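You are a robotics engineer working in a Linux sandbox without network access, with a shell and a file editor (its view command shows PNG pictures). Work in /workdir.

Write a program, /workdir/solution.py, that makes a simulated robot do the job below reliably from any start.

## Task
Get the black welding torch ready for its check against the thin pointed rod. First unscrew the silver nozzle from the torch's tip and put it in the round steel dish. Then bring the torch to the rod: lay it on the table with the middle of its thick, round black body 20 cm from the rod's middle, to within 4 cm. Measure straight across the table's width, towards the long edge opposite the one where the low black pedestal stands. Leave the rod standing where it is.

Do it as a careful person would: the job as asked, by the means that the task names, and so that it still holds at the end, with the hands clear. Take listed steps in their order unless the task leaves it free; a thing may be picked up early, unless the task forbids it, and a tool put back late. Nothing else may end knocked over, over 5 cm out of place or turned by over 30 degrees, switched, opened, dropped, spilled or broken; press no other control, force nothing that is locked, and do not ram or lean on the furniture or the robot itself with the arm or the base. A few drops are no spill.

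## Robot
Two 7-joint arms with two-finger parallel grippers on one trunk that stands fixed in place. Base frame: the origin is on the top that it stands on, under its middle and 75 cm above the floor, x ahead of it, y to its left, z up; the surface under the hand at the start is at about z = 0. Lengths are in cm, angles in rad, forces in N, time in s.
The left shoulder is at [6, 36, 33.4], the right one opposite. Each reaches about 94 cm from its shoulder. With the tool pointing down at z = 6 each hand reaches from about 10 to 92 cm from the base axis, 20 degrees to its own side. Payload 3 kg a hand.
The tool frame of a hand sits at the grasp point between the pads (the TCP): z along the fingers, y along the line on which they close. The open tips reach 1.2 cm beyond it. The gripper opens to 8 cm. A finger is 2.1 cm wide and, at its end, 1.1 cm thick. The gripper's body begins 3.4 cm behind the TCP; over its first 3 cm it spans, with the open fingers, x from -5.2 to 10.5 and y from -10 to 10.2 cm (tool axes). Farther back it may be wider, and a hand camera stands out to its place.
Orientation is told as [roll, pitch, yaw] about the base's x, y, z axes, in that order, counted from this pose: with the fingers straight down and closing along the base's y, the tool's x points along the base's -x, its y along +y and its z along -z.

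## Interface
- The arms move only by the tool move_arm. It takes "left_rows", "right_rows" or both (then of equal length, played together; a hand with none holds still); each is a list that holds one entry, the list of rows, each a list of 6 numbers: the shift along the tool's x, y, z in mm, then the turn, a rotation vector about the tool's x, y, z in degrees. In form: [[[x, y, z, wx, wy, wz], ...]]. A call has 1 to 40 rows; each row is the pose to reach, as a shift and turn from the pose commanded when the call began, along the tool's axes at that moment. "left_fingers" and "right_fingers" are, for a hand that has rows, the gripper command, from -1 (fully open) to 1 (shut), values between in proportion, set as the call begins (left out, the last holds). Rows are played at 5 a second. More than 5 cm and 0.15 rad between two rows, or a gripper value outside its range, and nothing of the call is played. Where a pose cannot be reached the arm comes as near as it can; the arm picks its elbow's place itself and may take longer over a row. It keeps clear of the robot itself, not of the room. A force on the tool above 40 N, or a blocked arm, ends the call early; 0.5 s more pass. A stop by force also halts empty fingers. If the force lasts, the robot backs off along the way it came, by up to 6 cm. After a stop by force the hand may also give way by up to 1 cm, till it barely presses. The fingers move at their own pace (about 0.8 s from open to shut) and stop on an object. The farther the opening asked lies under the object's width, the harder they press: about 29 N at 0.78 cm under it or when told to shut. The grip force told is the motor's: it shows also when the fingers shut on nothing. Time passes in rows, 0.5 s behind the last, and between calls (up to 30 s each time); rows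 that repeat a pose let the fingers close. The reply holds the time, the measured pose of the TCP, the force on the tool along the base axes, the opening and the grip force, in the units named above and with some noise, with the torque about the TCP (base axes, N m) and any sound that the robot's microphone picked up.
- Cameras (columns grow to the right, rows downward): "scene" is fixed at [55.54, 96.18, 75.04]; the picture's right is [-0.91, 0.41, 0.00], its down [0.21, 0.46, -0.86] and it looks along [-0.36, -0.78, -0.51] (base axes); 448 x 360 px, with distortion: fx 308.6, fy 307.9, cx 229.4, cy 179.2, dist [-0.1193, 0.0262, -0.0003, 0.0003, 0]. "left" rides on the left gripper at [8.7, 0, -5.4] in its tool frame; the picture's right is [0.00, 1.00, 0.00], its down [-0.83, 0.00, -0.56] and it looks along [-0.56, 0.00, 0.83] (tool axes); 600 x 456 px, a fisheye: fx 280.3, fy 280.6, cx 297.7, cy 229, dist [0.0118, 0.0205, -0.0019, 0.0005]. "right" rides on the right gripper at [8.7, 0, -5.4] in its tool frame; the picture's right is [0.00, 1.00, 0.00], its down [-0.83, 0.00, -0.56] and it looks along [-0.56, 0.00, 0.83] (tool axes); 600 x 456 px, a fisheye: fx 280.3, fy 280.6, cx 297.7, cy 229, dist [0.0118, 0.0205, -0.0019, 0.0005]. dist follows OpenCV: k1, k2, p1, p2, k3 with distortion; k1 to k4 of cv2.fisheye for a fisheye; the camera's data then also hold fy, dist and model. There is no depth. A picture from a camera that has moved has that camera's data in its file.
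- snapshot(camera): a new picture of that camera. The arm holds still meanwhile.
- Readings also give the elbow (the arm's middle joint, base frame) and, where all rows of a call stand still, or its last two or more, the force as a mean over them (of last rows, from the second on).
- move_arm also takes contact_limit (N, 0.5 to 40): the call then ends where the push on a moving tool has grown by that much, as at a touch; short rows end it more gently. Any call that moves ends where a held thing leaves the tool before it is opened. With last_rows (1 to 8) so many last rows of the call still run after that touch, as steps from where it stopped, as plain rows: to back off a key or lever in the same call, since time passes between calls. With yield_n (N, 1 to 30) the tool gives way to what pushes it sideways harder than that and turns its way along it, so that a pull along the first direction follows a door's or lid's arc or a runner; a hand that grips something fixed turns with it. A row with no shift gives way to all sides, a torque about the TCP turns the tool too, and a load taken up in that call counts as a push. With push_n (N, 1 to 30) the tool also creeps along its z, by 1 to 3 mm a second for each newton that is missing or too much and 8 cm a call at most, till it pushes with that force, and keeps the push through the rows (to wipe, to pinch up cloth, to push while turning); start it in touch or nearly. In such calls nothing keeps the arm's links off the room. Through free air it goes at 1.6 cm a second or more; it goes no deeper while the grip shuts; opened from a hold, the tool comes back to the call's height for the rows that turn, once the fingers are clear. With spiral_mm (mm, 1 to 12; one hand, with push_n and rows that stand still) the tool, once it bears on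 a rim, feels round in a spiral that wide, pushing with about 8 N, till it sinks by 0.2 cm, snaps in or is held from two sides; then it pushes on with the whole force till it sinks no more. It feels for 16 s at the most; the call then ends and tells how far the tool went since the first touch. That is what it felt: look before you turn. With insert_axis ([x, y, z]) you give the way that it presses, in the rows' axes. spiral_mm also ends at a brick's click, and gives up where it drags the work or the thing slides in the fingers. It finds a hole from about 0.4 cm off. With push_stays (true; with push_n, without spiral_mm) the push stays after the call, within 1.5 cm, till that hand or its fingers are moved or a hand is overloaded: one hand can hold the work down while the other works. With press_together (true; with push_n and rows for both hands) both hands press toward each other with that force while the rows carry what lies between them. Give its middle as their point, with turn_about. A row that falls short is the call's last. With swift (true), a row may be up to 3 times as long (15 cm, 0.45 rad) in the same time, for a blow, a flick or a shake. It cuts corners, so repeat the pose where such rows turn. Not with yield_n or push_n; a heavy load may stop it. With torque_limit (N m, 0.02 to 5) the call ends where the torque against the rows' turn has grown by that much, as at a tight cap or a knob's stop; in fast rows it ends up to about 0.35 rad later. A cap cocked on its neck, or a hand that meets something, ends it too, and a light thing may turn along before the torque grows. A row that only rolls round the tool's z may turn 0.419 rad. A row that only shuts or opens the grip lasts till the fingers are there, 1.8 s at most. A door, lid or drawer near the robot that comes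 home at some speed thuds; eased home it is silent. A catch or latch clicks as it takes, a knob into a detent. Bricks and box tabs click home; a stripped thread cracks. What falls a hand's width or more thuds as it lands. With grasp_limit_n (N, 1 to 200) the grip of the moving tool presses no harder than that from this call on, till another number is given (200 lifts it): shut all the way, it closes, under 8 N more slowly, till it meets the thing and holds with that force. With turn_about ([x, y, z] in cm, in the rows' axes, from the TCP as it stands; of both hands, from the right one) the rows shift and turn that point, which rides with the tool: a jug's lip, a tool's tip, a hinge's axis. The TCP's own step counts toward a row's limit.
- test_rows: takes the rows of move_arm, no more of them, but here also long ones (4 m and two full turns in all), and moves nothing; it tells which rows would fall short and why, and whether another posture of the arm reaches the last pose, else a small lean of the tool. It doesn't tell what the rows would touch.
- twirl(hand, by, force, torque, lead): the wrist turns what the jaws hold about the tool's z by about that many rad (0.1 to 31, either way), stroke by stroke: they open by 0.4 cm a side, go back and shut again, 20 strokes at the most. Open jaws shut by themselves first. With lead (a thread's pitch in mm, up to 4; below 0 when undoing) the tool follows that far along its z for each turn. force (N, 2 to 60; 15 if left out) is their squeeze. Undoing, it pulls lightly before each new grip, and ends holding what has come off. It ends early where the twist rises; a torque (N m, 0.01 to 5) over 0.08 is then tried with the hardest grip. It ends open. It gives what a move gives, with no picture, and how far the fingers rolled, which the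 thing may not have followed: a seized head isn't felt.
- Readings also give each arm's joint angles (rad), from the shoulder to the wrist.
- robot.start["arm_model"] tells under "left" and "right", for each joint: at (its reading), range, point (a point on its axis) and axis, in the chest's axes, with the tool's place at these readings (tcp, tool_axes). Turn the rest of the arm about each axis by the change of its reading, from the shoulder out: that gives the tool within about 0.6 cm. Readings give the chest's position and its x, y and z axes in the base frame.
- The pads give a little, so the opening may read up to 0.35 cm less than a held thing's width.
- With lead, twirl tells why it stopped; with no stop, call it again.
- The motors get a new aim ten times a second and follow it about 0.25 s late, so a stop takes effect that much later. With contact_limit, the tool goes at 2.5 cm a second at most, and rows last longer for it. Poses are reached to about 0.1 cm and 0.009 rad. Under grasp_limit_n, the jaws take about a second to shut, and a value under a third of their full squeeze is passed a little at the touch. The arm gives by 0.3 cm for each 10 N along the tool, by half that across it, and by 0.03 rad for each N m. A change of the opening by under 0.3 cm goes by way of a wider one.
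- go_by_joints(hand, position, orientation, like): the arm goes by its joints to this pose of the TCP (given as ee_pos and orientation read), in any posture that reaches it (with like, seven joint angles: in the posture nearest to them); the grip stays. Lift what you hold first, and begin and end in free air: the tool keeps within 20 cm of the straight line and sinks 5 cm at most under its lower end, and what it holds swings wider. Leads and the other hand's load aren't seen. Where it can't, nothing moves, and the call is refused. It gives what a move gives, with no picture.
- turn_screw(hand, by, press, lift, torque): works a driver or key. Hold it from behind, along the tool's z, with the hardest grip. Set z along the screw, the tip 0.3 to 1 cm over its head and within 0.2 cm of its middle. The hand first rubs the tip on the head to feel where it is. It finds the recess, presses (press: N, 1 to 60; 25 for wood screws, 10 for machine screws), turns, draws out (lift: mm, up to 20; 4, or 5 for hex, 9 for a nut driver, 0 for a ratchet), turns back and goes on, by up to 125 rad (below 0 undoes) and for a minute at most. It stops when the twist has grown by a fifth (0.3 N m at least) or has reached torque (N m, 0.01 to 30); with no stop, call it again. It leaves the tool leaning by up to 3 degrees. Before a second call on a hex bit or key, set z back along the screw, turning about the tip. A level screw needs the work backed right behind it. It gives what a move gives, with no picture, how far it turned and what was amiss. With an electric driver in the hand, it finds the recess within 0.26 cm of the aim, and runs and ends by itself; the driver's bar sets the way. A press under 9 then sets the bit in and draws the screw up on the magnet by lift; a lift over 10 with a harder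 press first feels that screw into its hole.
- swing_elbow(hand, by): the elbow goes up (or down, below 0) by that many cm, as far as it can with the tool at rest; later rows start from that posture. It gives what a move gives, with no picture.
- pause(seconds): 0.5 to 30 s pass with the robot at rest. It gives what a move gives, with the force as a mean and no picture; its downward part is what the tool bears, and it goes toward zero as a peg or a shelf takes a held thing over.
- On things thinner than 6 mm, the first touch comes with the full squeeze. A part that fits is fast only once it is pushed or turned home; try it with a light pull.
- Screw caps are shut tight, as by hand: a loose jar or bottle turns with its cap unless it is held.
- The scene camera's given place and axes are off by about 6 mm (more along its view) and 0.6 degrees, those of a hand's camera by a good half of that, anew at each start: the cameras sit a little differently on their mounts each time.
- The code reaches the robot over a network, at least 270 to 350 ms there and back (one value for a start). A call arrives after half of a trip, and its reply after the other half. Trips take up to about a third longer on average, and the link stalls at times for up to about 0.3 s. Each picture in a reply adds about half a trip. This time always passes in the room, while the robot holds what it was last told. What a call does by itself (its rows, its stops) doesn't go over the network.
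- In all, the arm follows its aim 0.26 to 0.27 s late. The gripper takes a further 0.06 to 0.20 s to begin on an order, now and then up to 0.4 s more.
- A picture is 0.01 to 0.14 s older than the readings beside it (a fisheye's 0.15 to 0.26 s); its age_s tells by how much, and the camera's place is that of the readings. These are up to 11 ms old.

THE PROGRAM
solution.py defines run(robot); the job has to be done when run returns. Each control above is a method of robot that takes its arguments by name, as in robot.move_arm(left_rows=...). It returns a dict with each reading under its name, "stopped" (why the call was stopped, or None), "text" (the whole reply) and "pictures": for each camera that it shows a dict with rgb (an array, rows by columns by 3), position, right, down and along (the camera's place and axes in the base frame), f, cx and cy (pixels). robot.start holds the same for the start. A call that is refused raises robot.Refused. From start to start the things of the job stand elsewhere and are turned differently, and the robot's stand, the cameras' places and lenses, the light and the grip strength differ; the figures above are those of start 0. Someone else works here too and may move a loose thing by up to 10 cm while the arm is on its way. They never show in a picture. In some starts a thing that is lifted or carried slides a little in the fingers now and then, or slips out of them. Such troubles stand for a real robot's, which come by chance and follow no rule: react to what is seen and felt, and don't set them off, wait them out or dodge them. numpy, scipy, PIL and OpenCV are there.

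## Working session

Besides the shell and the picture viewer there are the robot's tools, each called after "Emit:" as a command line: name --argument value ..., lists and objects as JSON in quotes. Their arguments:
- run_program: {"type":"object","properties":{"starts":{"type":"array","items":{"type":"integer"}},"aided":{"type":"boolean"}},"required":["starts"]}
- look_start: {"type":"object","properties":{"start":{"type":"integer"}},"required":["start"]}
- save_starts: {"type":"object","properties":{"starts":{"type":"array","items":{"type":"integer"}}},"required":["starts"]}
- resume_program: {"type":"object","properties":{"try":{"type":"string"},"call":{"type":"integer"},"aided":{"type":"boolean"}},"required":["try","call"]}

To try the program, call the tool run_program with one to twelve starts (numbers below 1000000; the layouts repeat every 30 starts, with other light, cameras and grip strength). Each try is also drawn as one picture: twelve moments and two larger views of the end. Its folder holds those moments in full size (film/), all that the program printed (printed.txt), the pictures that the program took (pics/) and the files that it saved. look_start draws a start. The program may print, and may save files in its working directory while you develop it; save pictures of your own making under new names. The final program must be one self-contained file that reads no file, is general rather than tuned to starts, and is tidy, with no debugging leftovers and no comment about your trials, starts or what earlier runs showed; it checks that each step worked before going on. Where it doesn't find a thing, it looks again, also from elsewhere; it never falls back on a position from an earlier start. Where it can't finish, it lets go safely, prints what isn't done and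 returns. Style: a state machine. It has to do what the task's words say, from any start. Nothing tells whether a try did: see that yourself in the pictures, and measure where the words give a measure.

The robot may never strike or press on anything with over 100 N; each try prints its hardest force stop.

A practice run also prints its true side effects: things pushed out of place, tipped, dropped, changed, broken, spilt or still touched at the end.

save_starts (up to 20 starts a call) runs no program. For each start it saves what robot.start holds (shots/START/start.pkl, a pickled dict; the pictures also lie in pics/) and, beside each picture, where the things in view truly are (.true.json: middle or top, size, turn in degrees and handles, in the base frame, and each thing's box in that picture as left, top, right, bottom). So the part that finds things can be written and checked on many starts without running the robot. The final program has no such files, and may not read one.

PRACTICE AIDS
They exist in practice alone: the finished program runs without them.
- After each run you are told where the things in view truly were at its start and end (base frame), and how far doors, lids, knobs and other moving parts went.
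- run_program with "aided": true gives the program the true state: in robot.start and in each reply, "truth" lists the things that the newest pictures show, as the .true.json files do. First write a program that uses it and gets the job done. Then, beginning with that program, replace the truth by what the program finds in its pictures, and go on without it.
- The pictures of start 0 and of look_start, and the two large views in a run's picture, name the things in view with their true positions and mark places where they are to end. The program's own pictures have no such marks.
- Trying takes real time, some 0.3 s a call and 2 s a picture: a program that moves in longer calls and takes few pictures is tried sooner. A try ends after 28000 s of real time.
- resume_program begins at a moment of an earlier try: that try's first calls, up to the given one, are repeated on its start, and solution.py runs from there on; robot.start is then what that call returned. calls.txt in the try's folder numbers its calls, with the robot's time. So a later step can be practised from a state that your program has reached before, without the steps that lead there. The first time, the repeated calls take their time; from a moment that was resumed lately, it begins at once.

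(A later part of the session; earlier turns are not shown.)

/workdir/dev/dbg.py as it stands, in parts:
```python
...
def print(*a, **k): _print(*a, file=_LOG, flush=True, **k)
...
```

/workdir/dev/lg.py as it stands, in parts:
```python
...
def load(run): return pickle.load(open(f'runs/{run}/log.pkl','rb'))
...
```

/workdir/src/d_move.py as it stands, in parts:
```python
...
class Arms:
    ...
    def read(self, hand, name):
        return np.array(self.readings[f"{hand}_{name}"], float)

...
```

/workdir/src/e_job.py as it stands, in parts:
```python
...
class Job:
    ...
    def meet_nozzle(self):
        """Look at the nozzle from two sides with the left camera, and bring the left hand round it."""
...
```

Emit:
run_program --starts '[822,823,824,825,826,827,828,829,830,831,832,833]'

```text
start 822: the program ran to its end; ended at 340 s after 143 calls; force stops 0; side effects: none; picture: runs/109_start822/film.png
truly, at the start (base frame, cm): welding torch middle [46.9, -26.4, 3.9], turned -19.0 degrees; gas nozzle middle [42.4, -10.9, 1.1], turned -19.0 degrees; steel parts dish middle [56.0, 31.8, 2.1], turned -65.0 degrees; welding table top top [25.0, 10.0, 0.0], turned -90.0 degrees; contact tip middle [53.7, 30.8, 1.7], turned 25.0 degrees; contact tip middle [55.3, 31.5, 1.7], turned 30.0 degrees; contact tip middle [56.8, 32.2, 1.7], turned 35.0 degrees; contact tip middle [58.4, 32.9, 1.7], turned 40.0 degrees
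truly, at the end (base frame, cm): welding torch middle [14.7, -13.5, 4.6], turned -113.0 degrees; gas nozzle middle [57.9, 29.4, 2.4], turned -65.0 degrees; steel parts dish middle [56.0, 31.8, 2.1], turned -65.0 degrees; welding table top top [25.0, 10.0, 0.0], turned -90.0 degrees; thin pointed rod middle [25.8, -13.5, 6.9], turned -78.0 degrees; contact tip middle [53.8, 30.7, 1.7], turned 25.0 degrees; contact tip middle [55.3, 31.4, 1.7], turned 30.0 degrees; contact tip middle [56.8, 32.1, 1.7], turned 35.0 degrees; contact tip middle [58.4, 32.8, 1.7], turned 40.0 degrees

start 823: the program ran to its end; ended at 349 s after 155 calls; force stops 0; side effects: none; picture: runs/109_start823/film.png
truly, at the start (base frame, cm): welding torch middle [51.9, -21.4, 3.9], turned -19.0 degrees; gas nozzle middle [47.4, -5.9, 1.1], turned -19.0 degrees; steel parts dish middle [54.0, 33.3, 2.1], turned -44.0 degrees; welding table top top [30.0, 15.0, 0.0], turned -90.0 degrees; contact tip middle [54.6, 34.0, 1.7], turned 56.0 degrees; contact tip middle [53.4, 32.7, 1.7], turned 51.0 degrees; contact tip middle [55.8, 35.2, 1.7], turned 61.0 degrees; contact tip middle [52.3, 31.5, 1.7], turned 46.0 degrees; thin pointed rod middle [32.4, 22.0, 6.9], turned -78.0 degrees
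truly, at the end (base frame, cm): welding torch middle [21.1, 15.9, 3.8], turned -138.0 degrees; gas nozzle middle [56.1, 31.2, 2.4], turned -45.0 degrees; steel parts dish middle [54.1, 33.2, 2.1], turned -43.0 degrees; welding table top top [30.0, 15.0, 0.0], turned -90.0 degrees; thin pointed rod middle [32.4, 22.0, 6.9], turned -78.0 degrees; contact tip middle [52.4, 31.3, 1.7], turned 47.0 degrees; contact tip middle [53.5, 32.6, 1.7], turned 52.0 degrees; contact tip middle [54.7, 33.8, 1.7], turned 57.0 degrees; contact tip middle [55.9, 35.1, 1.7], turned 62.0 degrees

start 824: the program ran to its end; ended at 1143 s after 1088 calls; force stops 0; side effects: torch/cap was dropped, not set down; picture: runs/109_start824/film.png
truly, at the start (base frame, cm): welding torch middle [51.9, -26.4, 3.9], turned -19.0 degrees; gas nozzle middle [47.4, -10.9, 1.1], turned -19.0 degrees; steel parts dish middle [52.1, 45.6, 2.1], turned 154.0 degrees; welding table top top [30.0, 10.0, 0.0], turned -90.0 degrees; contact tip middle [51.0, 43.3, 1.7], turned -101.0 degrees; thin pointed rod middle [34.1, -2.2, 6.9], turned -78.0 degrees; contact tip middle [51.7, 44.8, 1.7], turned -106.0 degrees; contact tip middle [52.5, 46.3, 1.7], turned -111.0 degrees
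truly, at the end (base frame, cm): welding torch middle [51.5, -20.0, 14.8], turned -7.0 degrees; gas nozzle middle [50.2, -11.3, 1.0], turned -157.0 degrees; steel parts dish middle [52.1, 45.6, 2.1], turned 154.0 degrees; welding table top top [30.0, 10.0, 0.0], turned -90.0 degrees; thin pointed rod middle [34.1, -2.2, 6.9], turned -78.0 degrees
Trouble: the nozzle does not come loose
Trouble: the left arm fell short of its way
Trouble: the things of the job are not all to be seen
Trouble: the things of the job are not all to be seen
Trouble: the things of the job are not all to be seen
Trouble: the things of the job are not all to be seen
Trouble: the things of the job are not all to be seen
Trouble: the things of the job are not all to be seen
Trouble: the things of the job are not all to be seen
Trouble: the things of the job are not all to be seen
Trouble: the things of the job are not all to be seen
Trouble: the things of the job are not all to be seen
Not done: the nozzle is not seen in the dish.
Not done: the torch does not lie at its place by the rod.

start 825: the program ran to its end; ended at 334 s after 142 calls; force stops 0; side effects: none; picture: runs/109_start825/film.png
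truly, at the start (base frame, cm): welding torch middle [51.9, -21.4, 3.9], turned -19.0 degrees; gas nozzle middle [47.4, -5.9, 1.1], turned -19.0 degrees; steel parts dish middle [55.4, 22.9, 2.1], turned 105.0 degrees; welding table top top [30.0, 15.0, 0.0], turned -90.0 degrees; contact tip middle [56.2, 23.1, 1.7], turned -160.0 degrees; contact tip middle [54.5, 22.7, 1.7], turned -155.0 degrees; contact tip middle [57.8, 23.5, 1.7], turned -165.0 degrees; contact tip middle [52.9, 22.2, 1.7], turned -150.0 degrees; thin pointed rod middle [47.3, 11.8, 6.9], turned -78.0 degrees
truly, at the end (base frame, cm): welding torch middle [32.2, 19.6, 3.8], turned -51.0 degrees; gas nozzle middle [55.3, 26.0, 2.4], turned -73.0 degrees; steel parts dish middle [55.4, 22.9, 2.1], turned 105.0 degrees; welding table top top [30.0, 15.0, 0.0], turned -90.0 degrees; thin pointed rod middle [47.3, 11.8, 6.9], turned -78.0 degrees; contact tip middle [52.9, 22.2, 1.7], turned -150.0 degrees; contact tip middle [54.5, 22.7, 1.7], turned -155.0 degrees; contact tip middle [56.2, 23.1, 1.7], turned -160.0 degrees; contact tip middle [57.8, 23.5, 1.7], turned -165.0 degrees

start 826: the program ran to its end; ended at 343 s after 146 calls; force stops 0; side effects: none; picture: runs/109_start826/film.png
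truly, at the start (base frame, cm): welding torch middle [51.9, -31.4, 3.9], turned -19.0 degrees; gas nozzle middle [47.4, -15.9, 1.1], turned -19.0 degrees; steel parts dish middle [28.5, 28.7, 2.1], turned 125.0 degrees; welding table top top [30.0, 5.0, 0.0], turned -90.0 degrees; thin pointed rod middle [40.2, -8.2, 6.9], turned -78.0 degrees
truly, at the end (base frame, cm): welding torch middle [26.3, -2.1, 5.5], turned -71.0 degrees; gas nozzle middle [28.8, 31.9, 2.4], turned -77.0 degrees; steel parts dish middle [28.5, 28.7, 2.1], turned 125.0 degrees; welding table top top [30.0, 5.0, 0.0], turned -90.0 degrees; thin pointed rod middle [40.2, -8.2, 6.9], turned -78.0 degrees; contact tip middle [26.4, 27.2, 1.7], turned -130.0 degrees; contact tip middle [27.8, 28.2, 1.7], turned -135.0 degrees; contact tip middle [29.2, 29.2, 1.7], turned -140.0 degrees; contact tip middle [30.4, 29.7, 1.7], turned -142.0 degrees

start 827: the program ran to its end; ended at 348 s after 144 calls; force stops 0; side effects: none; picture: runs/109_start827/film.png
truly, at the start (base frame, cm): welding torch middle [51.9, -26.4, 3.9], turned -19.0 degrees; gas nozzle middle [47.4, -10.9, 1.1], turned -19.0 degrees; steel parts dish middle [45.4, 12.5, 2.1], turned -137.0 degrees; welding table top top [30.0, 10.0, 0.0], turned -90.0 degrees; contact tip middle [47.2, 10.6, 1.7], turned -32.0 degrees; contact tip middle [46.0, 11.8, 1.7], turned -37.0 degrees; contact tip middle [44.9, 13.1, 1.7], turned -42.0 degrees; contact tip middle [43.7, 14.3, 1.7], turned -47.0 degrees; thin pointed rod middle [31.6, -4.6, 6.9], turned -78.0 degrees
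truly, at the end (base frame, cm): welding torch middle [19.6, 1.7, 3.8], turned -66.0 degrees; gas nozzle middle [47.1, 15.1, 2.4], turned -135.0 degrees; steel parts dish middle [45.4, 12.5, 2.1], turned -137.0 degrees; welding table top top [30.0, 10.0, 0.0], turned -90.0 degrees; thin pointed rod middle [31.6, -4.6, 6.9], turned -78.0 degrees; contact tip middle [43.7, 14.3, 1.7], turned -47.0 degrees; contact tip middle [46.0, 11.8, 1.7], turned -37.0 degrees; contact tip middle [47.2, 10.6, 1.7], turned -32.0 degrees

start 828: the program ran to its end; ended at 460 s after 196 calls; force stops 0; side effects: none; picture: runs/109_start828/film.png
truly, at the start (base frame, cm): welding torch middle [51.9, -26.4, 3.9], turned -19.0 degrees; gas nozzle middle [47.4, -10.9, 1.1], turned -19.0 degrees; steel parts dish middle [38.3, 34.1, 2.1], turned -21.0 degrees; welding table top top [30.0, 10.0, 0.0], turned -90.0 degrees; thin pointed rod middle [30.0, -3.4, 6.9], turned -78.0 degrees
truly, at the end (base frame, cm): welding torch middle [15.9, 4.7, 5.4], turned -55.0 degrees; gas nozzle middle [41.1, 33.5, 2.4], turned -20.0 degrees; steel parts dish middle [38.3, 34.1, 2.1], turned -21.0 degrees; welding table top top [30.0, 10.0, 0.0], turned -90.0 degrees; thin pointed rod middle [29.8, -3.0, 6.9], turned -78.0 degrees; contact tip middle [39.3, 36.5, 1.7], turned 84.0 degrees; contact tip middle [38.6, 34.9, 1.7], turned 79.0 degrees; contact tip middle [38.0, 33.3, 1.7], turned 74.0 degrees; contact tip middle [37.4, 31.8, 1.7], turned 69.0 degrees
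Trouble: the right arm was stopped: stopped in row 29 (right hand): the held thing left the tool; the commanded pose is now the measured one

start 829: the program ran to its end; ended at 333 s after 140 calls; force stops 0; side effects: none; picture: runs/109_start829/film.png
truly, at the start (base frame, cm): welding torch middle [51.9, -26.4, 3.9], turned -19.0 degrees; gas nozzle middle [47.4, -10.9, 1.1], turned -19.0 degrees; steel parts dish middle [56.7, 11.9, 2.1], turned 100.0 degrees; contact tip middle [59.2, 12.3, 1.7], turned -170.0 degrees; contact tip middle [57.5, 12.0, 1.7], turned -165.0 degrees; contact tip middle [55.8, 11.7, 1.7], turned -160.0 degrees; contact tip middle [54.1, 11.5, 1.7], turned -155.0 degrees; thin pointed rod middle [41.8, 6.0, 6.9], turned -78.0 degrees
truly, at the end (base frame, cm): welding torch middle [27.2, 13.3, 3.8], turned -55.0 degrees; gas nozzle middle [56.6, 14.3, 2.4], turned -79.0 degrees; steel parts dish middle [56.7, 11.9, 2.1], turned 100.0 degrees; welding table top top [30.0, 10.0, 0.0], turned -90.0 degrees; thin pointed rod middle [41.8, 6.0, 6.9], turned -78.0 degrees; contact tip middle [54.1, 11.5, 1.7], turned -155.0 degrees; contact tip middle [55.8, 11.7, 1.7], turned -160.0 degrees; contact tip middle [57.5, 12.0, 1.7], turned -165.0 degrees; contact tip middle [59.2, 12.3, 1.7], turned -170.0 degrees

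start 830: the program ran to its end; ended at 338 s after 143 calls; force stops 0; side effects: none; picture: runs/109_start830/film.png
truly, at the start (base frame, cm): welding torch middle [51.9, -26.4, 3.9], turned -19.0 degrees; gas nozzle middle [47.4, -10.9, 1.1], turned -19.0 degrees; steel parts dish middle [44.3, 37.2, 2.1], turned 39.0 degrees; welding table top top [30.0, 10.0, 0.0], turned -90.0 degrees; thin pointed rod middle [39.1, 2.9, 6.9], turned -78.0 degrees; contact tip middle [45.9, 35.2, 1.7], turned 129.0 degrees; contact tip middle [44.8, 36.6, 1.7], turned 134.0 degrees; contact tip middle [43.7, 37.9, 1.7], turned 139.0 degrees
truly, at the end (base frame, cm): welding torch middle [27.4, 8.0, 3.8], turned -79.0 degrees; gas nozzle middle [46.0, 40.2, 2.4], turned 40.0 degrees; steel parts dish middle [44.3, 37.2, 2.1], turned 39.0 degrees; welding table top top [30.0, 10.0, 0.0], turned -90.0 degrees; thin pointed rod middle [39.1, 2.9, 6.9], turned -78.0 degrees; contact tip middle [42.7, 39.3, 1.7], turned 144.0 degrees; contact tip middle [43.7, 37.9, 1.7], turned 139.0 degrees; contact tip middle [44.8, 36.6, 1.7], turned 134.0 degrees; contact tip middle [45.9, 35.3, 1.7], turned 129.0 degrees

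start 831: the program ran to its end; ended at 487 s after 191 calls; force stops 0; side effects: none; picture: runs/109_start831/film.png
truly, at the start (base frame, cm): welding torch middle [51.9, -26.4, 3.9], turned -19.0 degrees; gas nozzle middle [47.4, -10.9, 1.1], turned -19.0 degrees; steel parts dish middle [59.5, 38.5, 2.1], turned 75.0 degrees; welding table top top [30.0, 10.0, 0.0], turned -90.0 degrees; contact tip middle [61.9, 37.8, 1.7], turned 165.0 degrees; contact tip middle [60.3, 38.3, 1.7], turned 170.0 degrees; contact tip middle [58.6, 38.7, 1.7], turned 175.0 degrees; contact tip middle [57.0, 39.2, 1.7], turned 180.0 degrees; thin pointed rod middle [39.1, 3.7, 6.9], turned -78.0 degrees
truly, at the end (base frame, cm): welding torch middle [21.0, -5.5, 3.8], turned 180.0 degrees; gas nozzle middle [60.9, 41.7, 2.4], turned -105.0 degrees; steel parts dish middle [59.5, 38.5, 2.1], turned 75.0 degrees; welding table top top [30.0, 10.0, 0.0], turned -90.0 degrees; thin pointed rod middle [39.1, 3.7, 6.9], turned -78.0 degrees; contact tip middle [57.0, 39.2, 1.7], turned 180.0 degrees; contact tip middle [58.6, 38.7, 1.7], turned 175.0 degrees; contact tip middle [60.3, 38.3, 1.7], turned 170.0 degrees; contact tip middle [61.9, 37.8, 1.7], turned 165.0 degrees
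Trouble: the right arm was stopped: stopped in row 34 (right hand): the arm was blocked; the commanded pose is now the measured one

start 832: the program ran to its end; ended at 338 s after 141 calls; force stops 0; side effects: none; picture: runs/109_start832/film.png
truly, at the start (base frame, cm): welding torch middle [46.9, -21.4, 3.9], turned -19.0 degrees; gas nozzle middle [42.4, -5.9, 1.1], turned -19.0 degrees; steel parts dish middle [43.8, 23.9, 2.1], turned 155.0 degrees; welding table top top [25.0, 15.0, 0.0], turned -90.0 degrees; contact tip middle [42.7, 21.5, 1.7], turned -100.0 degrees; contact tip middle [43.4, 23.1, 1.7], turned -105.0 degrees; contact tip middle [44.1, 24.6, 1.7], turned -110.0 degrees; contact tip middle [44.9, 26.2, 1.7], turned -115.0 degrees
truly, at the end (base frame, cm): welding torch middle [10.9, 5.4, 3.8], turned -148.0 degrees; gas nozzle middle [46.6, 22.8, 2.4], turned -25.0 degrees; steel parts dish middle [43.8, 23.9, 2.1], turned 155.0 degrees; welding table top top [25.0, 15.0, 0.0], turned -90.0 degrees; thin pointed rod middle [22.6, 10.4, 6.9], turned -78.0 degrees; contact tip middle [42.7, 21.5, 1.7], turned -100.0 degrees; contact tip middle [43.4, 23.1, 1.7], turned -105.0 degrees; contact tip middle [44.9, 26.2, 1.7], turned -115.0 degrees; contact tip middle [44.1, 24.6, 1.7], turned -110.0 degrees

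start 833: the program ran to its end; ended at 327 s after 143 calls; force stops 0; side effects: none; picture: runs/109_start833/film.png
truly, at the start (base frame, cm): welding torch middle [51.9, -21.4, 3.9], turned -19.0 degrees; gas nozzle middle [47.4, -5.9, 1.1], turned -19.0 degrees; steel parts dish middle [52.6, 44.2, 2.1], turned 24.0 degrees; welding table top top [30.0, 15.0, 0.0], turned -90.0 degrees; contact tip middle [53.6, 41.9, 1.7], turned 114.0 degrees; thin pointed rod middle [41.8, 9.3, 6.9], turned -78.0 degrees; contact tip middle [52.9, 43.5, 1.7], turned 119.0 degrees; contact tip middle [52.2, 45.0, 1.7], turned 124.0 degrees; contact tip middle [51.6, 46.6, 1.7], turned 129.0 degrees
truly, at the end (base frame, cm): welding torch middle [29.4, 14.8, 3.8], turned -75.0 degrees; gas nozzle middle [55.3, 46.0, 2.4], turned 24.0 degrees; steel parts dish middle [52.6, 44.2, 2.1], turned 24.0 degrees; welding table top top [30.0, 15.0, 0.0], turned -90.0 degrees; thin pointed rod middle [41.8, 9.3, 6.9], turned -78.0 degrees; contact tip middle [52.2, 45.0, 1.7], turned 124.0 degrees; contact tip middle [51.6, 46.6, 1.7], turned 129.0 degrees
```

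View /workdir/runs/109_start824/film.png

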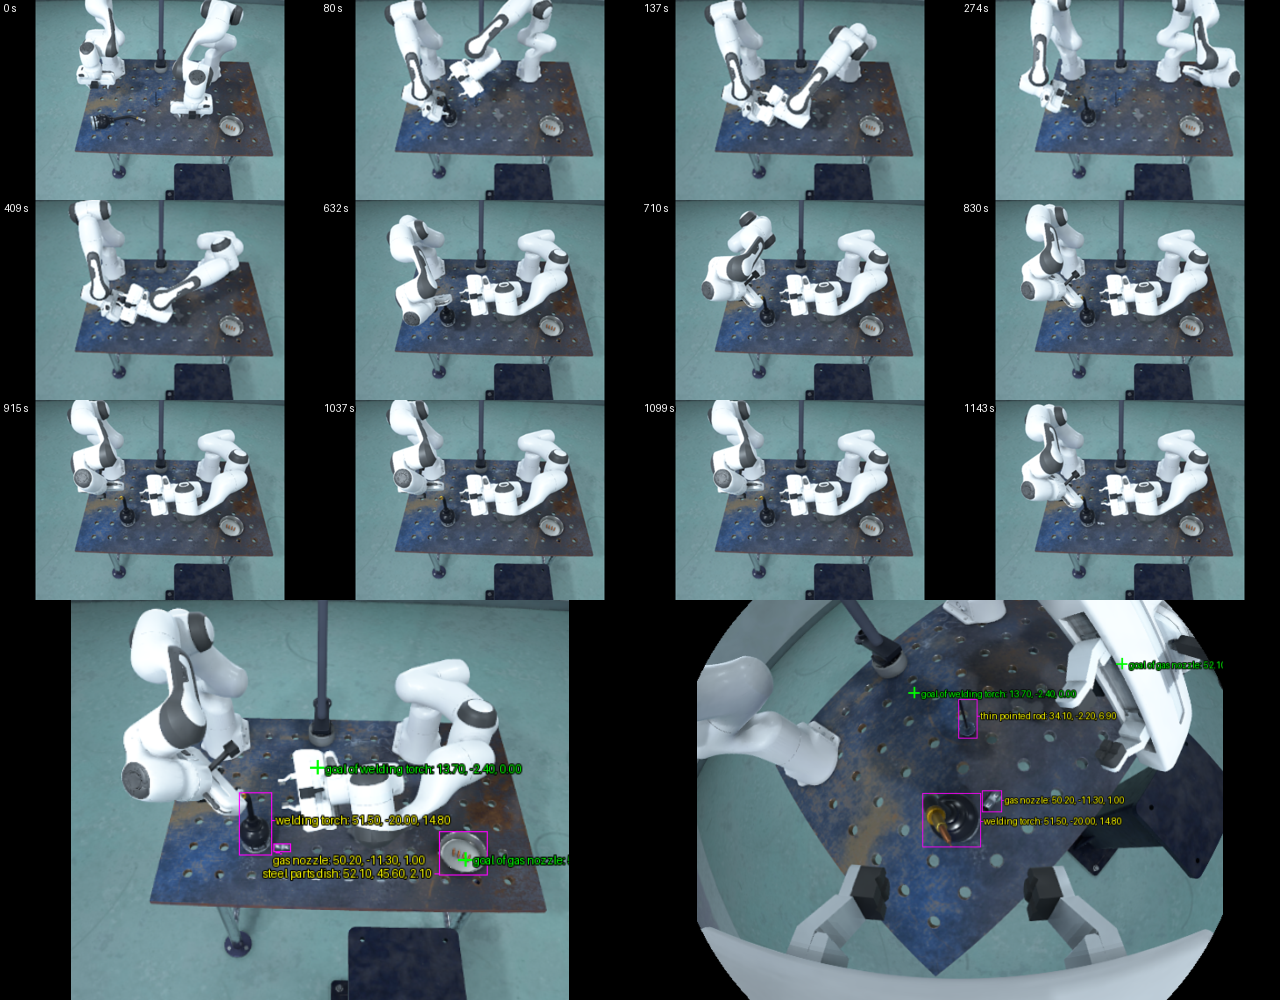

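```bash
cd /workdir && ls runs/109_start824 runs/109_start824/film; ls runs/109_start824/pics | grep png | head -50 | tr '\n' ' '; awk '{printf "%s:%s:%s ", $1,$2,substr($4,1,6)}' runs/109_start824/calls.txt | cut -c1-5200
```

```text
runs/109_start824:
calls.txt
film
film.png
pics
printed.txt
solution.py

runs/109_start824/film:
00_0s.png
01_80s.png
02_137s.png
03_274s.png
04_409s.png
05_632s.png
06_710s.png
07_830s.png
08_915s.png
09_1037s.png
10_1099s.png
11_1143s.png
000_left.png 000_right.png 000_scene.png 002_left.png 004_right.png 007_left.png 010_right.png 011_scene.png 016_right.png 019_right.png 040_left.png 042_left.png 1004_left.png 1006_right.png 1017_left.png 1019_right.png 1020_scene.png 1028_left.png 1030_right.png 1040_left.png 1042_right.png 1043_scene.png 1065_left.png 1067_right.png 1078_left.png 1080_right.png 1081_scene.png 1087_left.png 1089_right.png 1100_left.png 1102_right.png 1103_scene.png 1111_left.png 1113_right.png 1124_left.png 1126_right.png 1127_scene.png 157_left.png 159_right.png 161_left.png 164_right.png 165_scene.png 169_right.png 172_right.png 187_left.png 189_left.png 298_left.png 300_right.png 311_left.png 313_right.png 1:2.4:go_by_ 2:2.7:snapsh 3:4.8:go_by_ 4:5.1:snapsh 5:8.1:go_by_ 6:8.4:snapsh 7:11.4:go_by_ 8:11.7:snapsh 9:12.3:snapsh 10:22.3:go_by_ 11:24.2:move_a 12:27.1:go_by_ 13:27.5:snapsh 14:30.0:move_a 15:30.4:snapsh 16:35.2:move_a 17:37.5:move_a 18:48.8:test_r 19:51.6:move_a 20:56.9:move_a 21:59.7:move_a 22:62.6:move_a 23:64.1:move_a 24:65.6:move_a 25:67.0:move_a 26:68.5:move_a 27:70.4:move_a 28:74.3:go_by_ 29:76.2:move_a 30:76.6:snapsh 31:79.5:move_a 32:79.8:snapsh 33:81.5:move_a 34:84.2:move_a 35:86.5:move_a 36:87.6:move_a 37:89.9:move_a 38:92.1:move_a 39:94.6:move_a 40:96.9:move_a 41:98.3:move_a 42:99.8:move_a 43:101.3:move_a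 44:102.9:move_a 45:104.5:move_a 46:106.8:move_a 47:108.2:move_a 48:109.7:move_a 49:112.2:move_a 50:114.5:move_a 51:116.0:move_a 52:118.3:move_a 53:120.8:move_a 54:123.1:move_a 55:124.6:move_a 56:126.2:move_a 57:128.4:move_a 58:129.9:move_a 59:131.4:move_a 60:134.2:move_a 61:136.7:move_a 62:139.0:move_a 63:141.2:move_a 64:144.7:move_a 65:146.3:move_a 66:148.7:move_a 67:150.9:move_a 68:152.4:move_a 69:154.7:move_a 70:156.2:move_a 71:157.7:move_a 72:159.1:move_a 73:163.1:move_a 74:165.6:move_a 75:167.9:move_a 76:169.4:move_a 77:172.3:move_a 78:173.8:move_a 79:176.3:move_a 80:178.6:move_a 81:180.1:move_a 82:181.6:move_a 83:183.2:move_a 84:184.7:move_a 85:186.2:move_a 86:188.9:move_a 87:191.5:move_a 88:193.7:move_a 89:195.2:move_a 90:198.1:move_a 91:200.6:move_a 92:202.6:move_a 93:204.1:move_a 94:205.6:move_a 95:207.1:move_a 96:208.6:move_a 97:210.1:move_a 98:211.5:move_a 99:215.0:move_a 100:217.7:move_a 101:219.9:move_a 102:221.4:move_a 103:223.7:move_a 104:226.2:move_a 105:228.5:move_a 106:229.9:move_a 107:231.4:move_a 108:232.8:move_a 109:234.3:move_a 110:235.8:move_a 111:237.2:move_a 112:239.9:move_a 113:241.4:move_a 114:243.9:move_a 115:245.9:move_a 116:247.4:move_a 117:249.8:pause 118:252.1:move_a 119:252.5:test_r 120:258.3:move_a 121:262.9:go_by_ 122:266.1:move_a 123:266.5:test_r 124:273.4:move_a 125:276.7:go_by_ 126:277.1:snapsh 127:281.6:go_by_ 128:282.0:snapsh 129:285.3:go_by_ 130:285.6:snapsh 131:288.9:go_by_ 132:289.3:snapsh 133:289.8:snapsh 134:297.2:go_by_ 135:299.3:move_a 136:304.2:go_by_ 137:304.6:snapsh 138:307.0:move_a 139:307.3:snapsh 140:312.4:move_a 141:314.7:move_a 142:328.6:test_r 143:331.0:move_a 144:332.5:move_a 145:334.8:move_a 146:337.5:move_a 147:339.0:move_a 148:340.5:move_a 149:342.7:move_a 150:346.6:go_by_ 151:348.3:move_a 152:348.6:snapsh 153:351.6:move_a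 154:352.0:snapsh 155:353.8:move_a 156:356.4:move_a 157:358.7:move_a 158:359.8:move_a 159:362.0:move_a 160:364.1:move_a 161:366.6:move_a 162:368.8:move_a 163:370.3:move_a 164:371.8:move_a 165:373.3:move_a 166:374.8:move_a 167:376.2:move_a 168:377.6:move_a 169:380.8:move_a 170:383.4:move_a 171:385.7:move_a 172:388.3:move_a 173:389.8:move_a 174:392.7:move_a 175:395.2:move_a 176:397.5:move_a 177:400.0:move_a 178:401.5:move_a 179:404.2:move_a 180:406.7:move_a 181:409.0:move_a 182:411.5:move_a 183:413.0:move_a 184:415.5:move_a 185:418.0:move_a 186:420.2:move_a 187:422.8:move_a 188:424.2:move_a 189:426.3:move_a 190:428.8:move_a 191:431.0:move_a 192:433.5:move_a 193:435.0:move_a 194:437.3:move_a 195:439.8:move_a 196:442.1:move_a 197:444.5:move_a 198:446.0:move_a 199:448.7:move_a 200:450.2:move_a 201:452.6:move_a 202:454.9:move_a 203:458.2:move_a 204:459.6:move_a 205:461.1:move_a 206:464.9:move_a 207:466.4:move_a 208:468.9:move_a 209:471.0:move_a 210:473.4:move_a 211:474.9:move_a 212:476.4:move_a 213:479.8:move_a 214:482.3:move_a 215:484.5:move_a 216:487.0:move_a 217:488.5:move_a 218:490.5:move_a 219:493.0:move_a 220:495.4:move_a 221:497.8:move_a 222:499.3:move_a 223:500.8:move_a 224:502.3:move_a 225:503.7:move_a 226:505.3:move_a 227:508.9:move_a 228:510.1:move_a 229:512.4:pause 230:512.8:test_r 231:513.2:test_r 232:513.5:test_r 233:513.9:test_r 234:519.9:move_a 235:526.7:move_a 236:527.1:test_r 237:534.2:move_a 238:537.3:snapsh 239:542.0:go_by_ 240:542.3:snapsh 241:546.5:snapsh 242:549.5:go_by_ 243:549.9:snapsh 244:550.4:snapsh 245:557.7:snapsh 246:560.5:go_by_ 247:560.8:snapsh 248:564.8:snapsh 249:567.9:go_by_ 250:568.3:snapsh 251:568.8:snapsh 252:576.5:snapsh 253:579.7:go_by_ 254:580.0:snapsh 255:583.0:snapsh 256:586.5:go_by_ 257:586.8:snapsh 258:587.3:snapsh 259:593.1:pause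 260:600.9:snapsh 261:604.2:go_by_ 262:604.6:snapsh 263:608.7:snapsh 264:611.8:go_by_ 265:612.1:snapsh 266:612.6:snapsh 267:620.7:snapsh 268:623.4:go_by_ 269:623.8:snapsh 270:627.8:snapsh 271:631.0:go_by_ 272:631.3:snapsh 273:631.8:snapsh 274:637.4:snapsh 275:640.9:go_by_ 276:641.2:snapsh 277:645.2:snapsh 278:648.4:go_by_ 279:648.8:snapsh 280:649.3:snapsh 281:654.4:pause 282:660.9:snapsh 283:665.8:go_by_ 284:666.2:snapsh 285:670.5:snapsh 286:673.4:go_by_ 287:673.7:snapsh 288:674.3:snapsh 289:680.6:snapsh 290:683.4:go_by_ 291:683.7:snapsh 292:687.8:snapsh 293:691.0:go_by_ 294:691.3:snapsh 295:691.8:snapsh 296:698.1:snapsh 297:701.5:go_by_ 298:701.9:snapsh 299:706.1:snapsh 300:709.3:go_by_ 301:709.6:snapsh 302:710.2:snapsh 303:715.5:pause 304:721.8:snapsh 305:727.2:go_by_ 306:727.5:snapsh 307:731.6:snapsh 308:734.5:go_by_ 309:734.8:snapsh 310:735.4:snapsh 311:742.2:snapsh 312:745.0:go_by_ 313:745.4:snapsh 314:749.1:snapsh 315:752.2:go_by_ 316:75
```

```bash
cd /workdir && cat > solution.py <<'EOF'
import pickle
def run(robot):
    s = {k: v for k, v in robot.start.items()}
    print({k: v for k, v in s.items() if k not in ('pictures', 'text', 'truth', 'arm_model')})
    print(s['text'][:600])
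    pickle.dump(s, open('state.pkl', 'wb'))
EOF
ls dev | tr '\n' ' '
```

```text
dbg.py e1.py e10.py e11.py e12.py e13.py e14.py e15.py e16.py e17.py e18.py e19.py e2.py e20.py e21.py e22.py e23.py e24.py e25.py e26.py e27.py e28.py e29.py e3.py e30.py e31.py e32.py e4.py e5.py e6.py e7.py e8.py e9.py early.py ends.py endview.py ev.py f1.py f2.py f3.py f4.py f5.py foot.py foot2.py g1.py g2.py h1.py k1.py k2.py k3.py kin.py lay.py lg.py lib0.py m1.py m2.py meas.py mklay.py modes.py n1.py p1.py p10.py p11.py p12.py p2.py p3.py p4.py p5.py p6.py p7.py p8.py p9.py pick.py retake.py s_spike.py sm.py sw1.py sw2.py sw3.py sw4.py sw5.py sw6.py sw7.py sw8.py sw9.py t1.py t10.py t11.py t12.py t13.py t14.py t2.py t3.py t4.py t5.py t6.py t7.py t8.py t9.py tru.py tt.py up.py v1.py w1.py w2.py w3.py wrist.py x1.py x2.py x_drop.py x_map.py x_relay.py x_res.py x_shift.py x_spike.py x_wrist.py xb.sh 
```

Emit:
resume_program --try "109_start824" --call 227

```text
start 824: the program ran to its end; ended at 503 s after 0 calls; force stops 0; side effects: torch is still touched; torch/cap is still touched; picture: runs/110_start824/film.png
truly, at the start (base frame, cm): welding torch middle [51.9, -26.4, 3.9], turned -19.0 degrees; gas nozzle middle [47.4, -10.9, 1.1], turned -19.0 degrees; steel parts dish middle [52.1, 45.6, 2.1], turned 154.0 degrees; welding table top top [30.0, 10.0, 0.0], turned -90.0 degrees; contact tip middle [51.0, 43.3, 1.7], turned -101.0 degrees; thin pointed rod middle [34.1, -2.2, 6.9], turned -78.0 degrees; contact tip middle [51.7, 44.8, 1.7], turned -106.0 degrees; contact tip middle [52.5, 46.3, 1.7], turned -111.0 degrees
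truly, at the end (base frame, cm): welding torch middle [51.5, -20.0, 14.8], turned -8.0 degrees; gas nozzle middle [58.7, -20.5, 37.4], turned -9.0 degrees; steel parts dish middle [52.1, 45.6, 2.1], turned 154.0 degrees; welding table top top [30.0, 10.0, 0.0], turned -90.0 degrees; thin pointed rod middle [34.1, -2.2, 6.9], turned -78.0 degrees
{'stopped': None, 'clock': 502.8, 'left_ee_pos': [58.77, -20.54, 37.31], 'left_orientation': [1.307, 0.822, 3.046], 'left_force': [-0.1, -0.2, -0.9], 'left_moment': [-0.02, -0.02, -0.05], 'left_gripper_width': 1.88, 'left_grip_force': 27.2, 'left_joint angles': [0.019, 1.445, 1.731, 0.993, 2.468, -0.585, -0.141], 'left_elbow': [37.26, 27.06, 38.66], 'right_ee_pos': [48.06, -19.28, 13.28], 'right_orientation': [-0.03, -1.025, 1.546], 'right_force': [-0.1, -1.3, 4.9], 'right_moment': [0.57, -0.29, -0.04], 'right_gripper_width': 3.65, 'right_grip_force': 26.9, 'right_joint angles': [-0.188, 0.213, 0.279, 2.529, 1.433, 0.965, -2.674], 'right_elbow': [20.75, -36.53, 62.64], "left joints allow a turn about the tool's z of": [3.491, -2.443], 'chest position': [0.0, -0.0, 33.39], 'chest axes': [[1.0, 0.0, 0.0], [0.0, 1.0, 0.0], [0.0, 0.0, 1.0]]}
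clock: 502.8
left_ee_pos: [58.77, -20.54, 37.31]
left_orientation: [1.307, 0.822, 3.046]
left_force: [-0.1, -0.2, -0.9]
left_moment: [-0.02, -0.02, -0.05]
left_gripper_width: 1.88
left_grip_force: 27.2
left_joint angles: [0.019, 1.445, 1.731, 0.993, 2.468, -0.585, -0.141]
left_elbow: [37.26, 27.06, 38.66]
right_ee_pos: [48.06, -19.28, 13.28]
right_orientation: [-0.03, -1.025, 1.546]
right_force: [-0.1, -1.3, 4.9]
right_moment: [0.57, -0.29, -0.04]
right_gripper_width: 3.65
right_grip_force: 26.9
right_joint angles: [-0.188, 0.213, 0.279, 2.529, 1.433, 0.965, -2.674]
right_elbow: [20.75, -36.53
```

```bash
cd /workdir && cat dev/x_res.py; sed -n 1,50p src/c_see.py
```

```text
import numpy as np
from scipy.spatial.transform import Rotation
def run(robot):
    r = robot.pause(seconds=0.5)
    R = Rotation.from_euler("xyz", r["right_orientation"]).as_matrix() @ np.diag([-1., 1, -1])
    up = R[2]
    def go(cm, n, **k): return robot.move_arm(right_rows=[[[*(up * cm * 10 * (i + 1) / n), 0, 0, 0] for i in range(n)]], **k)
    print(r["right_ee_pos"], r["right_gripper_width"])
    go(12, 20); go(-11, 20); r = go(-2, 14, contact_limit=9); print(r["right_ee_pos"], r["right_force"])
    r = go(-0.1, 3); print(r["right_force"])
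    go(0, 5, right_fingers=-0.75); go(8, 8)


# ---------------------------------------------------------------- seeing

class View:
    """A picture that can be asked for its light and colour at points in the room; unseen points give NaN."""

    def __init__(self, picture, hidden=()):
        self.picture, self.eye = picture, np.array(picture["position"], float)
        self.axes = np.array([picture["right"], picture["down"], picture["along"]], float)
        rgb = cv2.GaussianBlur(picture["rgb"].astype(np.float32), (0, 0), 0.7)
        red, green, blue = np.log(rgb + 10).transpose(2, 0, 1)
        self.layers = {"light": np.log(rgb.mean(2) + 10), "green": green - (red + blue) / 2, "warm": red - blue}
        greenish = np.maximum(self.layers["green"] - np.quantile(self.layers["green"], 0.3), 0)
        self.layers["dull"] = 5 * greenish - self.layers["light"]
        blind = np.zeros(red.shape, np.uint8)
        if picture["model"] == "fisheye":
            rows, columns = np.indices(blind.shape)
            blind[np.hypot(columns - picture["cx"], rows - picture["cy"]) > 1.1 * picture["f"]] = 1
        for *centre, radius in hidden:
            distance, pixel = np.linalg.norm(centre - self.eye), self.project(np.array(centre))
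            if distance > 1.5 * radius and pixel[0] > -1e3:
                cv2.circle(blind, tuple(int(v) for v in pixel), int(picture["f"] * radius / distance), 1, -1)
        for layer in self.layers.values():
            layer[blind > 0] = np.nan

    def project(self, points):
        x, y, z = np.moveaxis((points - self.eye) @ self.axes.T, -1, 0)
        k, r = self.picture["dist"], np.hypot(x, y) + 1e-9
        angle = np.arctan2(r, z)
        if self.picture["model"] == "fisheye":
            s, widest = angle ** 2, 1.5
            scale = angle * (1 + s * (k[0] + s * (k[1] + s * (k[2] + s * k[3])))) / r
        else:
            s, widest = np.tan(np.minimum(angle, 1.0)) ** 2, 1.0
            scale = np.sqrt(s) * (1 + s * (k[0] + s * (k[1] + s * k[4]))) / r
        pixel = np.stack([self.picture["f"] * x * scale + self.picture["cx"],
                          self.picture["fy"] * y * scale + self.picture["cy"]], -1)
        return np.where(angle[..., None] < widest, pixel, -1e4)

    def at(self, layer, points):
        return self.sample(self.layers[layer], points)

    def sample(self, image, points):
        pixels = self.project(points).astype(np.float32)
        shape = pixels.shape[:-1]
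        pixels = pixels.reshape(shape[0], -1, 2)
        return cv2.remap(image, pixels, None, cv2.INTER_LINEAR, borderValue=np.nan).reshape(shape)
```

```bash
cd /workdir && ls runs/110_start824; python3 - <<'EOF'
import pickle,numpy as np
np.set_printoptions(precision=2,suppress=True,linewidth=160)
s=pickle.load(open('runs/110_start824/state.pkl','rb'))
print([k for k in s], list(s.get('pictures',{})))
s0=pickle.load(open('shots/1/start.pkl','rb'))
print(np.array(s0['arm_model']['left']['range']).T); print(s0['arm_model']['left']['at'])
EOF
grep -h "reach left" runs/09[0-9]_*/log.txt runs/08[0-9]_*/log.txt 2>/dev/null | wc -l
python3 - <<'EOF'
import glob,re,numpy as np,collections
C=collections.Counter()
for f in sorted(glob.glob('/workdir/runs/0[6-9]*/log.txt')+glob.glob('/workdir/runs/10*/log.txt')):
    s=open(f).read()
    for n,m in enumerate(re.finditer(r'== meet_nozzle[^\n]*\n(?:(?!==)[^\n]*\n)*?\s+reach left (\d+) \[(.*?)\]',s)):
        q=np.array(m[2].split(),float); C[(min(n,1),int(m[1]),int(np.sign(q[5])),int(round(q[2])))]+=1
for k in sorted(C): print(k,C[k])
EOF
```

```text
calls.txt
film
film.png
printed.txt
solution.py
state.pkl
['stopped', 'text', 'clock', 'left_ee_pos', 'left_orientation', 'left_force', 'left_moment', 'left_gripper_width', 'left_grip_force', 'left_joint angles', 'left_elbow', 'right_ee_pos', 'right_orientation', 'right_force', 'right_moment', 'right_gripper_width', 'right_grip_force', 'right_joint angles', 'right_elbow', "left joints allow a turn about the tool's z of", 'chest position', 'chest axes', 'pictures', 'arm_model'] []
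[[-2.86 -1.73 -2.86  0.1  -2.86 -0.58 -3.65]
 [ 2.86  1.73  2.86  3.04  2.86  3.12  2.08]]
[0.17715, 0.15045, 0.08255, 1.84638, -0.01361, 1.14546, 0.26424]
582
(0, 0, 1, 0) 2
```

```bash
cd /workdir && python3 - <<'EOF'
import glob,re,numpy as np,collections
C=collections.defaultdict(list)
for f in sorted(glob.glob('/workdir/runs/*/log.txt')):
    L=open(f).read().split('\n'); n=0
    for i,l in enumerate(L):
        if l.startswith('== meet_nozzle'):
            r=[]
            for m in L[i+1:i+14]:
                if m.startswith('=='): break
                if 'reach left' in m: r.append(m)
            if r:
                m=re.search(r'reach left (\d+) \[(.*?)\]',r[-1])
                if m:
                    q=np.array(m[2].split(),float); C[(min(n,1),int(m[1]),len(r)>1,int(np.sign(q[5])),int(round(q[2])))].append((f.split('/')[3],q))
            n+=1
for k in sorted(C): print(k,len(C[k]),C[k][-1][0],C[k][-1][1])
EOF
ls runs/*/log.txt | wc -l
```

```text
(0, 0, False, 1, 0) 2 108_start813 [0.17 0.72 0.12 1.64 1.53 1.74 1.49]
195
```

Emit:
resume_program --try "109_start824" --call 150

```text
start 824: the program ran to its end; ended at 341 s after 0 calls; force stops 0; side effects: torch is still touched; picture: runs/111_start824/film.png
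truly, at the start (base frame, cm): welding torch middle [51.9, -26.4, 3.9], turned -19.0 degrees; gas nozzle middle [47.4, -10.9, 1.1], turned -19.0 degrees; steel parts dish middle [52.1, 45.6, 2.1], turned 154.0 degrees; welding table top top [30.0, 10.0, 0.0], turned -90.0 degrees; contact tip middle [51.0, 43.3, 1.7], turned -101.0 degrees; thin pointed rod middle [34.1, -2.2, 6.9], turned -78.0 degrees; contact tip middle [51.7, 44.8, 1.7], turned -106.0 degrees; contact tip middle [52.5, 46.3, 1.7], turned -111.0 degrees
truly, at the end (base frame, cm): welding torch middle [51.6, -19.9, 14.8], turned -8.0 degrees; gas nozzle middle [53.3, -20.0, 31.2], turned 74.0 degrees; steel parts dish middle [52.1, 45.6, 2.1], turned 154.0 degrees; welding table top top [30.0, 10.0, 0.0], turned -90.0 degrees; thin pointed rod middle [34.1, -2.2, 6.9], turned -78.0 degrees
{'stopped': None, 'clock': 340.6, 'left_ee_pos': [60.6, -1.88, 27.9], 'left_orientation': [1.84, 0.859, 2.941], 'left_force': [-0.3, 0.0, 0.0], 'left_moment': [0.01, -0.01, -0.04], 'left_gripper_width': 7.98, 'left_grip_force': 0.1, 'left_joint angles': [-0.147, 0.778, 0.529, 1.67, 1.33, 1.546, 1.503], 'left_elbow': [33.86, 35.76, 50.86], 'right_ee_pos': [48.13, -19.23, 13.35], 'right_orientation': [0.0, -1.021, 1.527], 'right_force': [0.2, -2.8, 5.3], 'right_moment': [0.41, 0.12, 0.01], 'right_gripper_width': 3.65, 'right_grip_force': 26.9, 'right_joint angles': [-0.187, 0.215, 0.279, 2.522, 1.414, 0.967, -2.648], 'right_elbow': [20.85, -36.53, 62.64], 'chest position': [0.0, -0.0, 33.39], 'chest axes': [[1.0, -0.0001, 0.0001], [0.0001, 1.0, 0.0], [-0.0001, 0.0, 1.0]]}
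clock: 340.6
left_ee_pos: [60.6, -1.88, 27.9]
left_orientation: [1.84, 0.859, 2.941]
left_force: [-0.3, 0.0, 0.0]
left_moment: [0.01, -0.01, -0.04]
left_gripper_width: 7.98
left_grip_force: 0.1
left_joint angles: [-0.147, 0.778, 0.529, 1.67, 1.33, 1.546, 1.503]
left_elbow: [33.86, 35.76, 50.86]
right_ee_pos: [48.13, -19.23, 13.35]
right_orientation: [0.0, -1.021, 1.527]
right_force: [0.2, -2.8, 5.3]
right_moment: [0.41, 0.12, 0.01]
right_gripper_width: 3.65
right_grip_force: 26.9
right_joint angles: [-0.187, 0.215, 0.279, 2.522, 1.414, 0.967, -2.648]
right_elbow: [20.85, -36.53, 62.64]
chest p
```

```bash
cd /workdir && python3 - <<'EOF'
import pickle,numpy as np,glob
np.set_printoptions(precision=2,suppress=True,linewidth=160)
for r in ('108_start813',):
    d=pickle.load(open(f'runs/{r}/log.pkl','rb'))
    for n,name,x in d['calls']:
        if 43<=n<=62 or 120<=n<=140: print(n,name[:4],np.array(x['left_joint angles']),np.array(x['left_elbow']).round(0))
print(len(glob.glob('runs/*/log.pkl')), sorted({f.split('/')[1][:3] for f in glob.glob('runs/*/log.pkl')}))
EOF
grep -l meet_nozzle runs/*/log.txt | wc -l; grep -A3 "== meet_nozzle" $(grep -l meet_nozzle runs/*/log.txt | tail -20 | head -3) | cut -c1-150 | head
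```

```text
43 move [-0.04 -0.04 -0.2   1.97  0.27  2.03 -0.43] [13. 38. 65.]
44 go_b [0.15 0.72 0.15 1.64 1.51 1.73 1.49] [32. 31. 52.]
45 move [0.25 0.68 0.23 1.68 1.59 1.58 1.49] [31. 28. 53.]
47 move [0.53 0.08 0.36 2.09 2.03 0.23 1.52] [13. 28. 64.]
49 move [0.57 0.3  0.38 1.88 1.93 0.14 1.6 ] [18. 25. 62.]
50 move [0.61 0.42 0.37 1.75 1.95 0.1  1.55] [21. 22. 59.]
51 move [0.61 0.42 0.37 1.75 1.96 0.1  1.55] [21. 22. 59.]
52 move [0.62 0.43 0.37 1.74 1.95 0.1  1.55] [21. 22. 59.]
53 move [0.62 0.43 0.37 1.74 1.95 0.1  1.55] [21. 22. 59.]
54 move [0.62 0.43 0.37 1.74 1.95 0.1  1.55] [21. 22. 59.]
55 move [0.31 0.71 0.37 1.62 1.67 1.39 1.52] [30. 25. 52.]
56 move [0.32 0.71 0.37 1.62 1.67 1.38 1.52] [30. 25. 52.]
57 move [0.34 0.58 0.36 1.74 1.74 1.17 1.51] [28. 25. 56.]
58 move [0.39 0.48 0.36 1.81 1.82 0.93 1.51] [25. 25. 58.]
59 move [0.46 0.42 0.36 1.84 1.89 0.68 1.51] [23. 24. 59.]
60 move [0.54 0.4  0.36 1.82 1.93 0.39 1.53] [21. 24. 60.]
61 move [0.62 0.42 0.36 1.75 1.96 0.11 1.54] [21. 22. 59.]
62 move [0.62 0.42 0.36 1.75 1.96 0.11 1.54] [21. 22. 59.]
120 move [0.45 0.69 0.19 1.61 1.75 1.46 1.55] [29. 23. 53.]
121 move [0.45 0.69 0.19 1.62 1.75 1.46 1.54] [29. 23. 53.]
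122 move [0.77 0.4  0.18 1.76 1.9  0.15 1.66] [19. 21. 59.]
123 move [0.77 0.41 0.18 1.75 1.88 0.15 1.68] [19. 21. 59.]
124 move [0.77 0.4  0.18 1.75 1.88 0.15 1.68] [19. 21. 59.]
125 move [0.43 0.69 0.22 1.61 1.74 1.45 1.54] [29. 23. 53.]
126 move [0.43 0.69 0.22 1.61 1.74 1.45 1.54] [29. 23. 53.]
127 move [0.75 0.4  0.21 1.75 1.94 0.15 1.61] [19. 21. 59.]
128 move [0.74 0.41 0.21 1.75 1.92 0.15 1.63] [19. 21. 59.]
129 move [0.74 0.41 0.21 1.75 1.92 0.15 1.62] [19. 21. 59.]
130 move [0.41 0.69 0.25 1.62 1.72 1.44 1.54] [29. 24. 53.]
131 move [0.41 0.69 0.25 1.62 1.72 1.43 1.54] [29. 24. 53.]
132 move [0.72 0.41 0.24 1.75 1.91 0.14 1.64] [20. 21. 59.]
133 move [0.72 0.41 0.24 1.75 1.89 0.14 1.66] [20. 21. 59.]
134 move [0.72 0.41 0.25 1.75 1.87 0.14 1.68] [20. 22. 59.]
135 move [0.71 0.41 0.25 1.74 1.85 0.14 1.7 ] [20. 22. 59.]
136 move [0.71 0.41 0.25 1.74 1.83 0.14 1.72] [20. 21. 59.]
137 move [0.71 0.41 0.25 1.74 1.81 0.14 1.74] [20. 22. 59.]
138 move [0.49 0.5  0.26 1.62 1.7  0.81 1.76] [24. 23. 58.]
139 move [0.27 0.52 0.19 1.72 1.64 1.38 1.65] [27. 29. 57.]
140 go_b [ 0.46  0.19  0.02  2.07 -0.    0.88  1.27] [18. 29. 63.]
192 ['047', '048', '051', '052', '054', '055', '060', '061', '064', '065', '066', '067', '068', '069', '070', '071', '072', '073', '074', '075', '076', '077', '078', '079', '080', '081', '082', '084', '087', '088', '089', '090', '091', '092', '093', '095', '097', '099', '100', '105', '106', '108']
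149
runs/091_start639/log.txt:== meet_nozzle call 24 t 66.7
runs/091_start639/log.txt-    reach left 0 margin 0.44 room 4.6 [-0.02 -0.04 -0.21  1.97  0.27  2.04 -0.43] [0.06 0.67 0.25 1.74 1.51 1.65 1.45]
runs/091_start639/log.txt-      TRUE welding torch [ 51.4 -19.5  14.8] -9.0 42
runs/091_start639/log.txt-      TRUE gas nozzle [ 53.1 -19.8  31.1] -9.0 42
--
runs/091_start643/log.txt:== meet_nozzle call 24 t 65.4
runs/091_start643/log.txt-    reach left 0 margin 0.42 room 4.7 [-0.15 -0.04 -0.08  1.97  0.27  2.04 -0.43] [0.09 0.69 0.22 1.7  1.5  1.68 1.47]
runs/091_start643/log.txt-      TRUE welding torch [ 51.5 -19.5  14.8] -10.0 43
runs/091_start643/log.txt-      TRUE gas nozzle [ 53.3 -19.9  31.1] -9.0 43
--
```

```bash
cd /workdir && cat > /tmp/drift.py <<'EOF'
import pickle,numpy as np,glob,re
np.set_printoptions(precision=2,suppress=True,linewidth=200)
rows=[]
for f in sorted(glob.glob('runs/*/log.pkl')):
    s=open(f.replace('.pkl','.txt')).read()
    ms=list(re.finditer(r'== (\w+) call (\d+)',s))
    try: d=pickle.load(open(f,'rb'))
    except Exception: continue
    C=d.get('calls') or []
    for i,m in enumerate(ms):
        if m[1]=='meet_nozzle':
            a=int(m[2]); b=next((int(x[2]) for x in ms[i+1:] if x[1] not in('loosen','unscrew')),9999)
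            Q=np.array([x['left_joint angles']+[x['left_elbow'][2]] for n,_,x in C if a+3<n<=b])
            if len(Q)>10: rows.append((f.split('/')[1],len(Q),Q[0,2],Q[:,2].max(),Q[-5,2],Q[:,5].min(),Q[:,7].min(),Q[0]))
pickle.dump(rows,open('/tmp/drift.pkl','wb'))
print(len(rows)); A=np.array([r[1:7] for r in rows]); print(np.quantile(A,[0,.05,.5,.9,.97,1],axis=0))
for r in sorted(rows,key=lambda r:-r[3])[:14]: print(r[0],np.array(r[1:7]),r[7])
EOF
time python3 /tmp/drift.py
```

```text
Traceback (most recent call last):
  File "/tmp/drift.py", line 5, in <module>
    s=open(f.replace('.pkl','.txt')).read()
      ~~~~^^^^^^^^^^^^^^^^^^^^^^^^^^
FileNotFoundError: [Errno 2] No such file or directory: 'runs/047_start1/log.txt'

real	0m0.343s
user	0m0.194s
sys	0m0.027s
```

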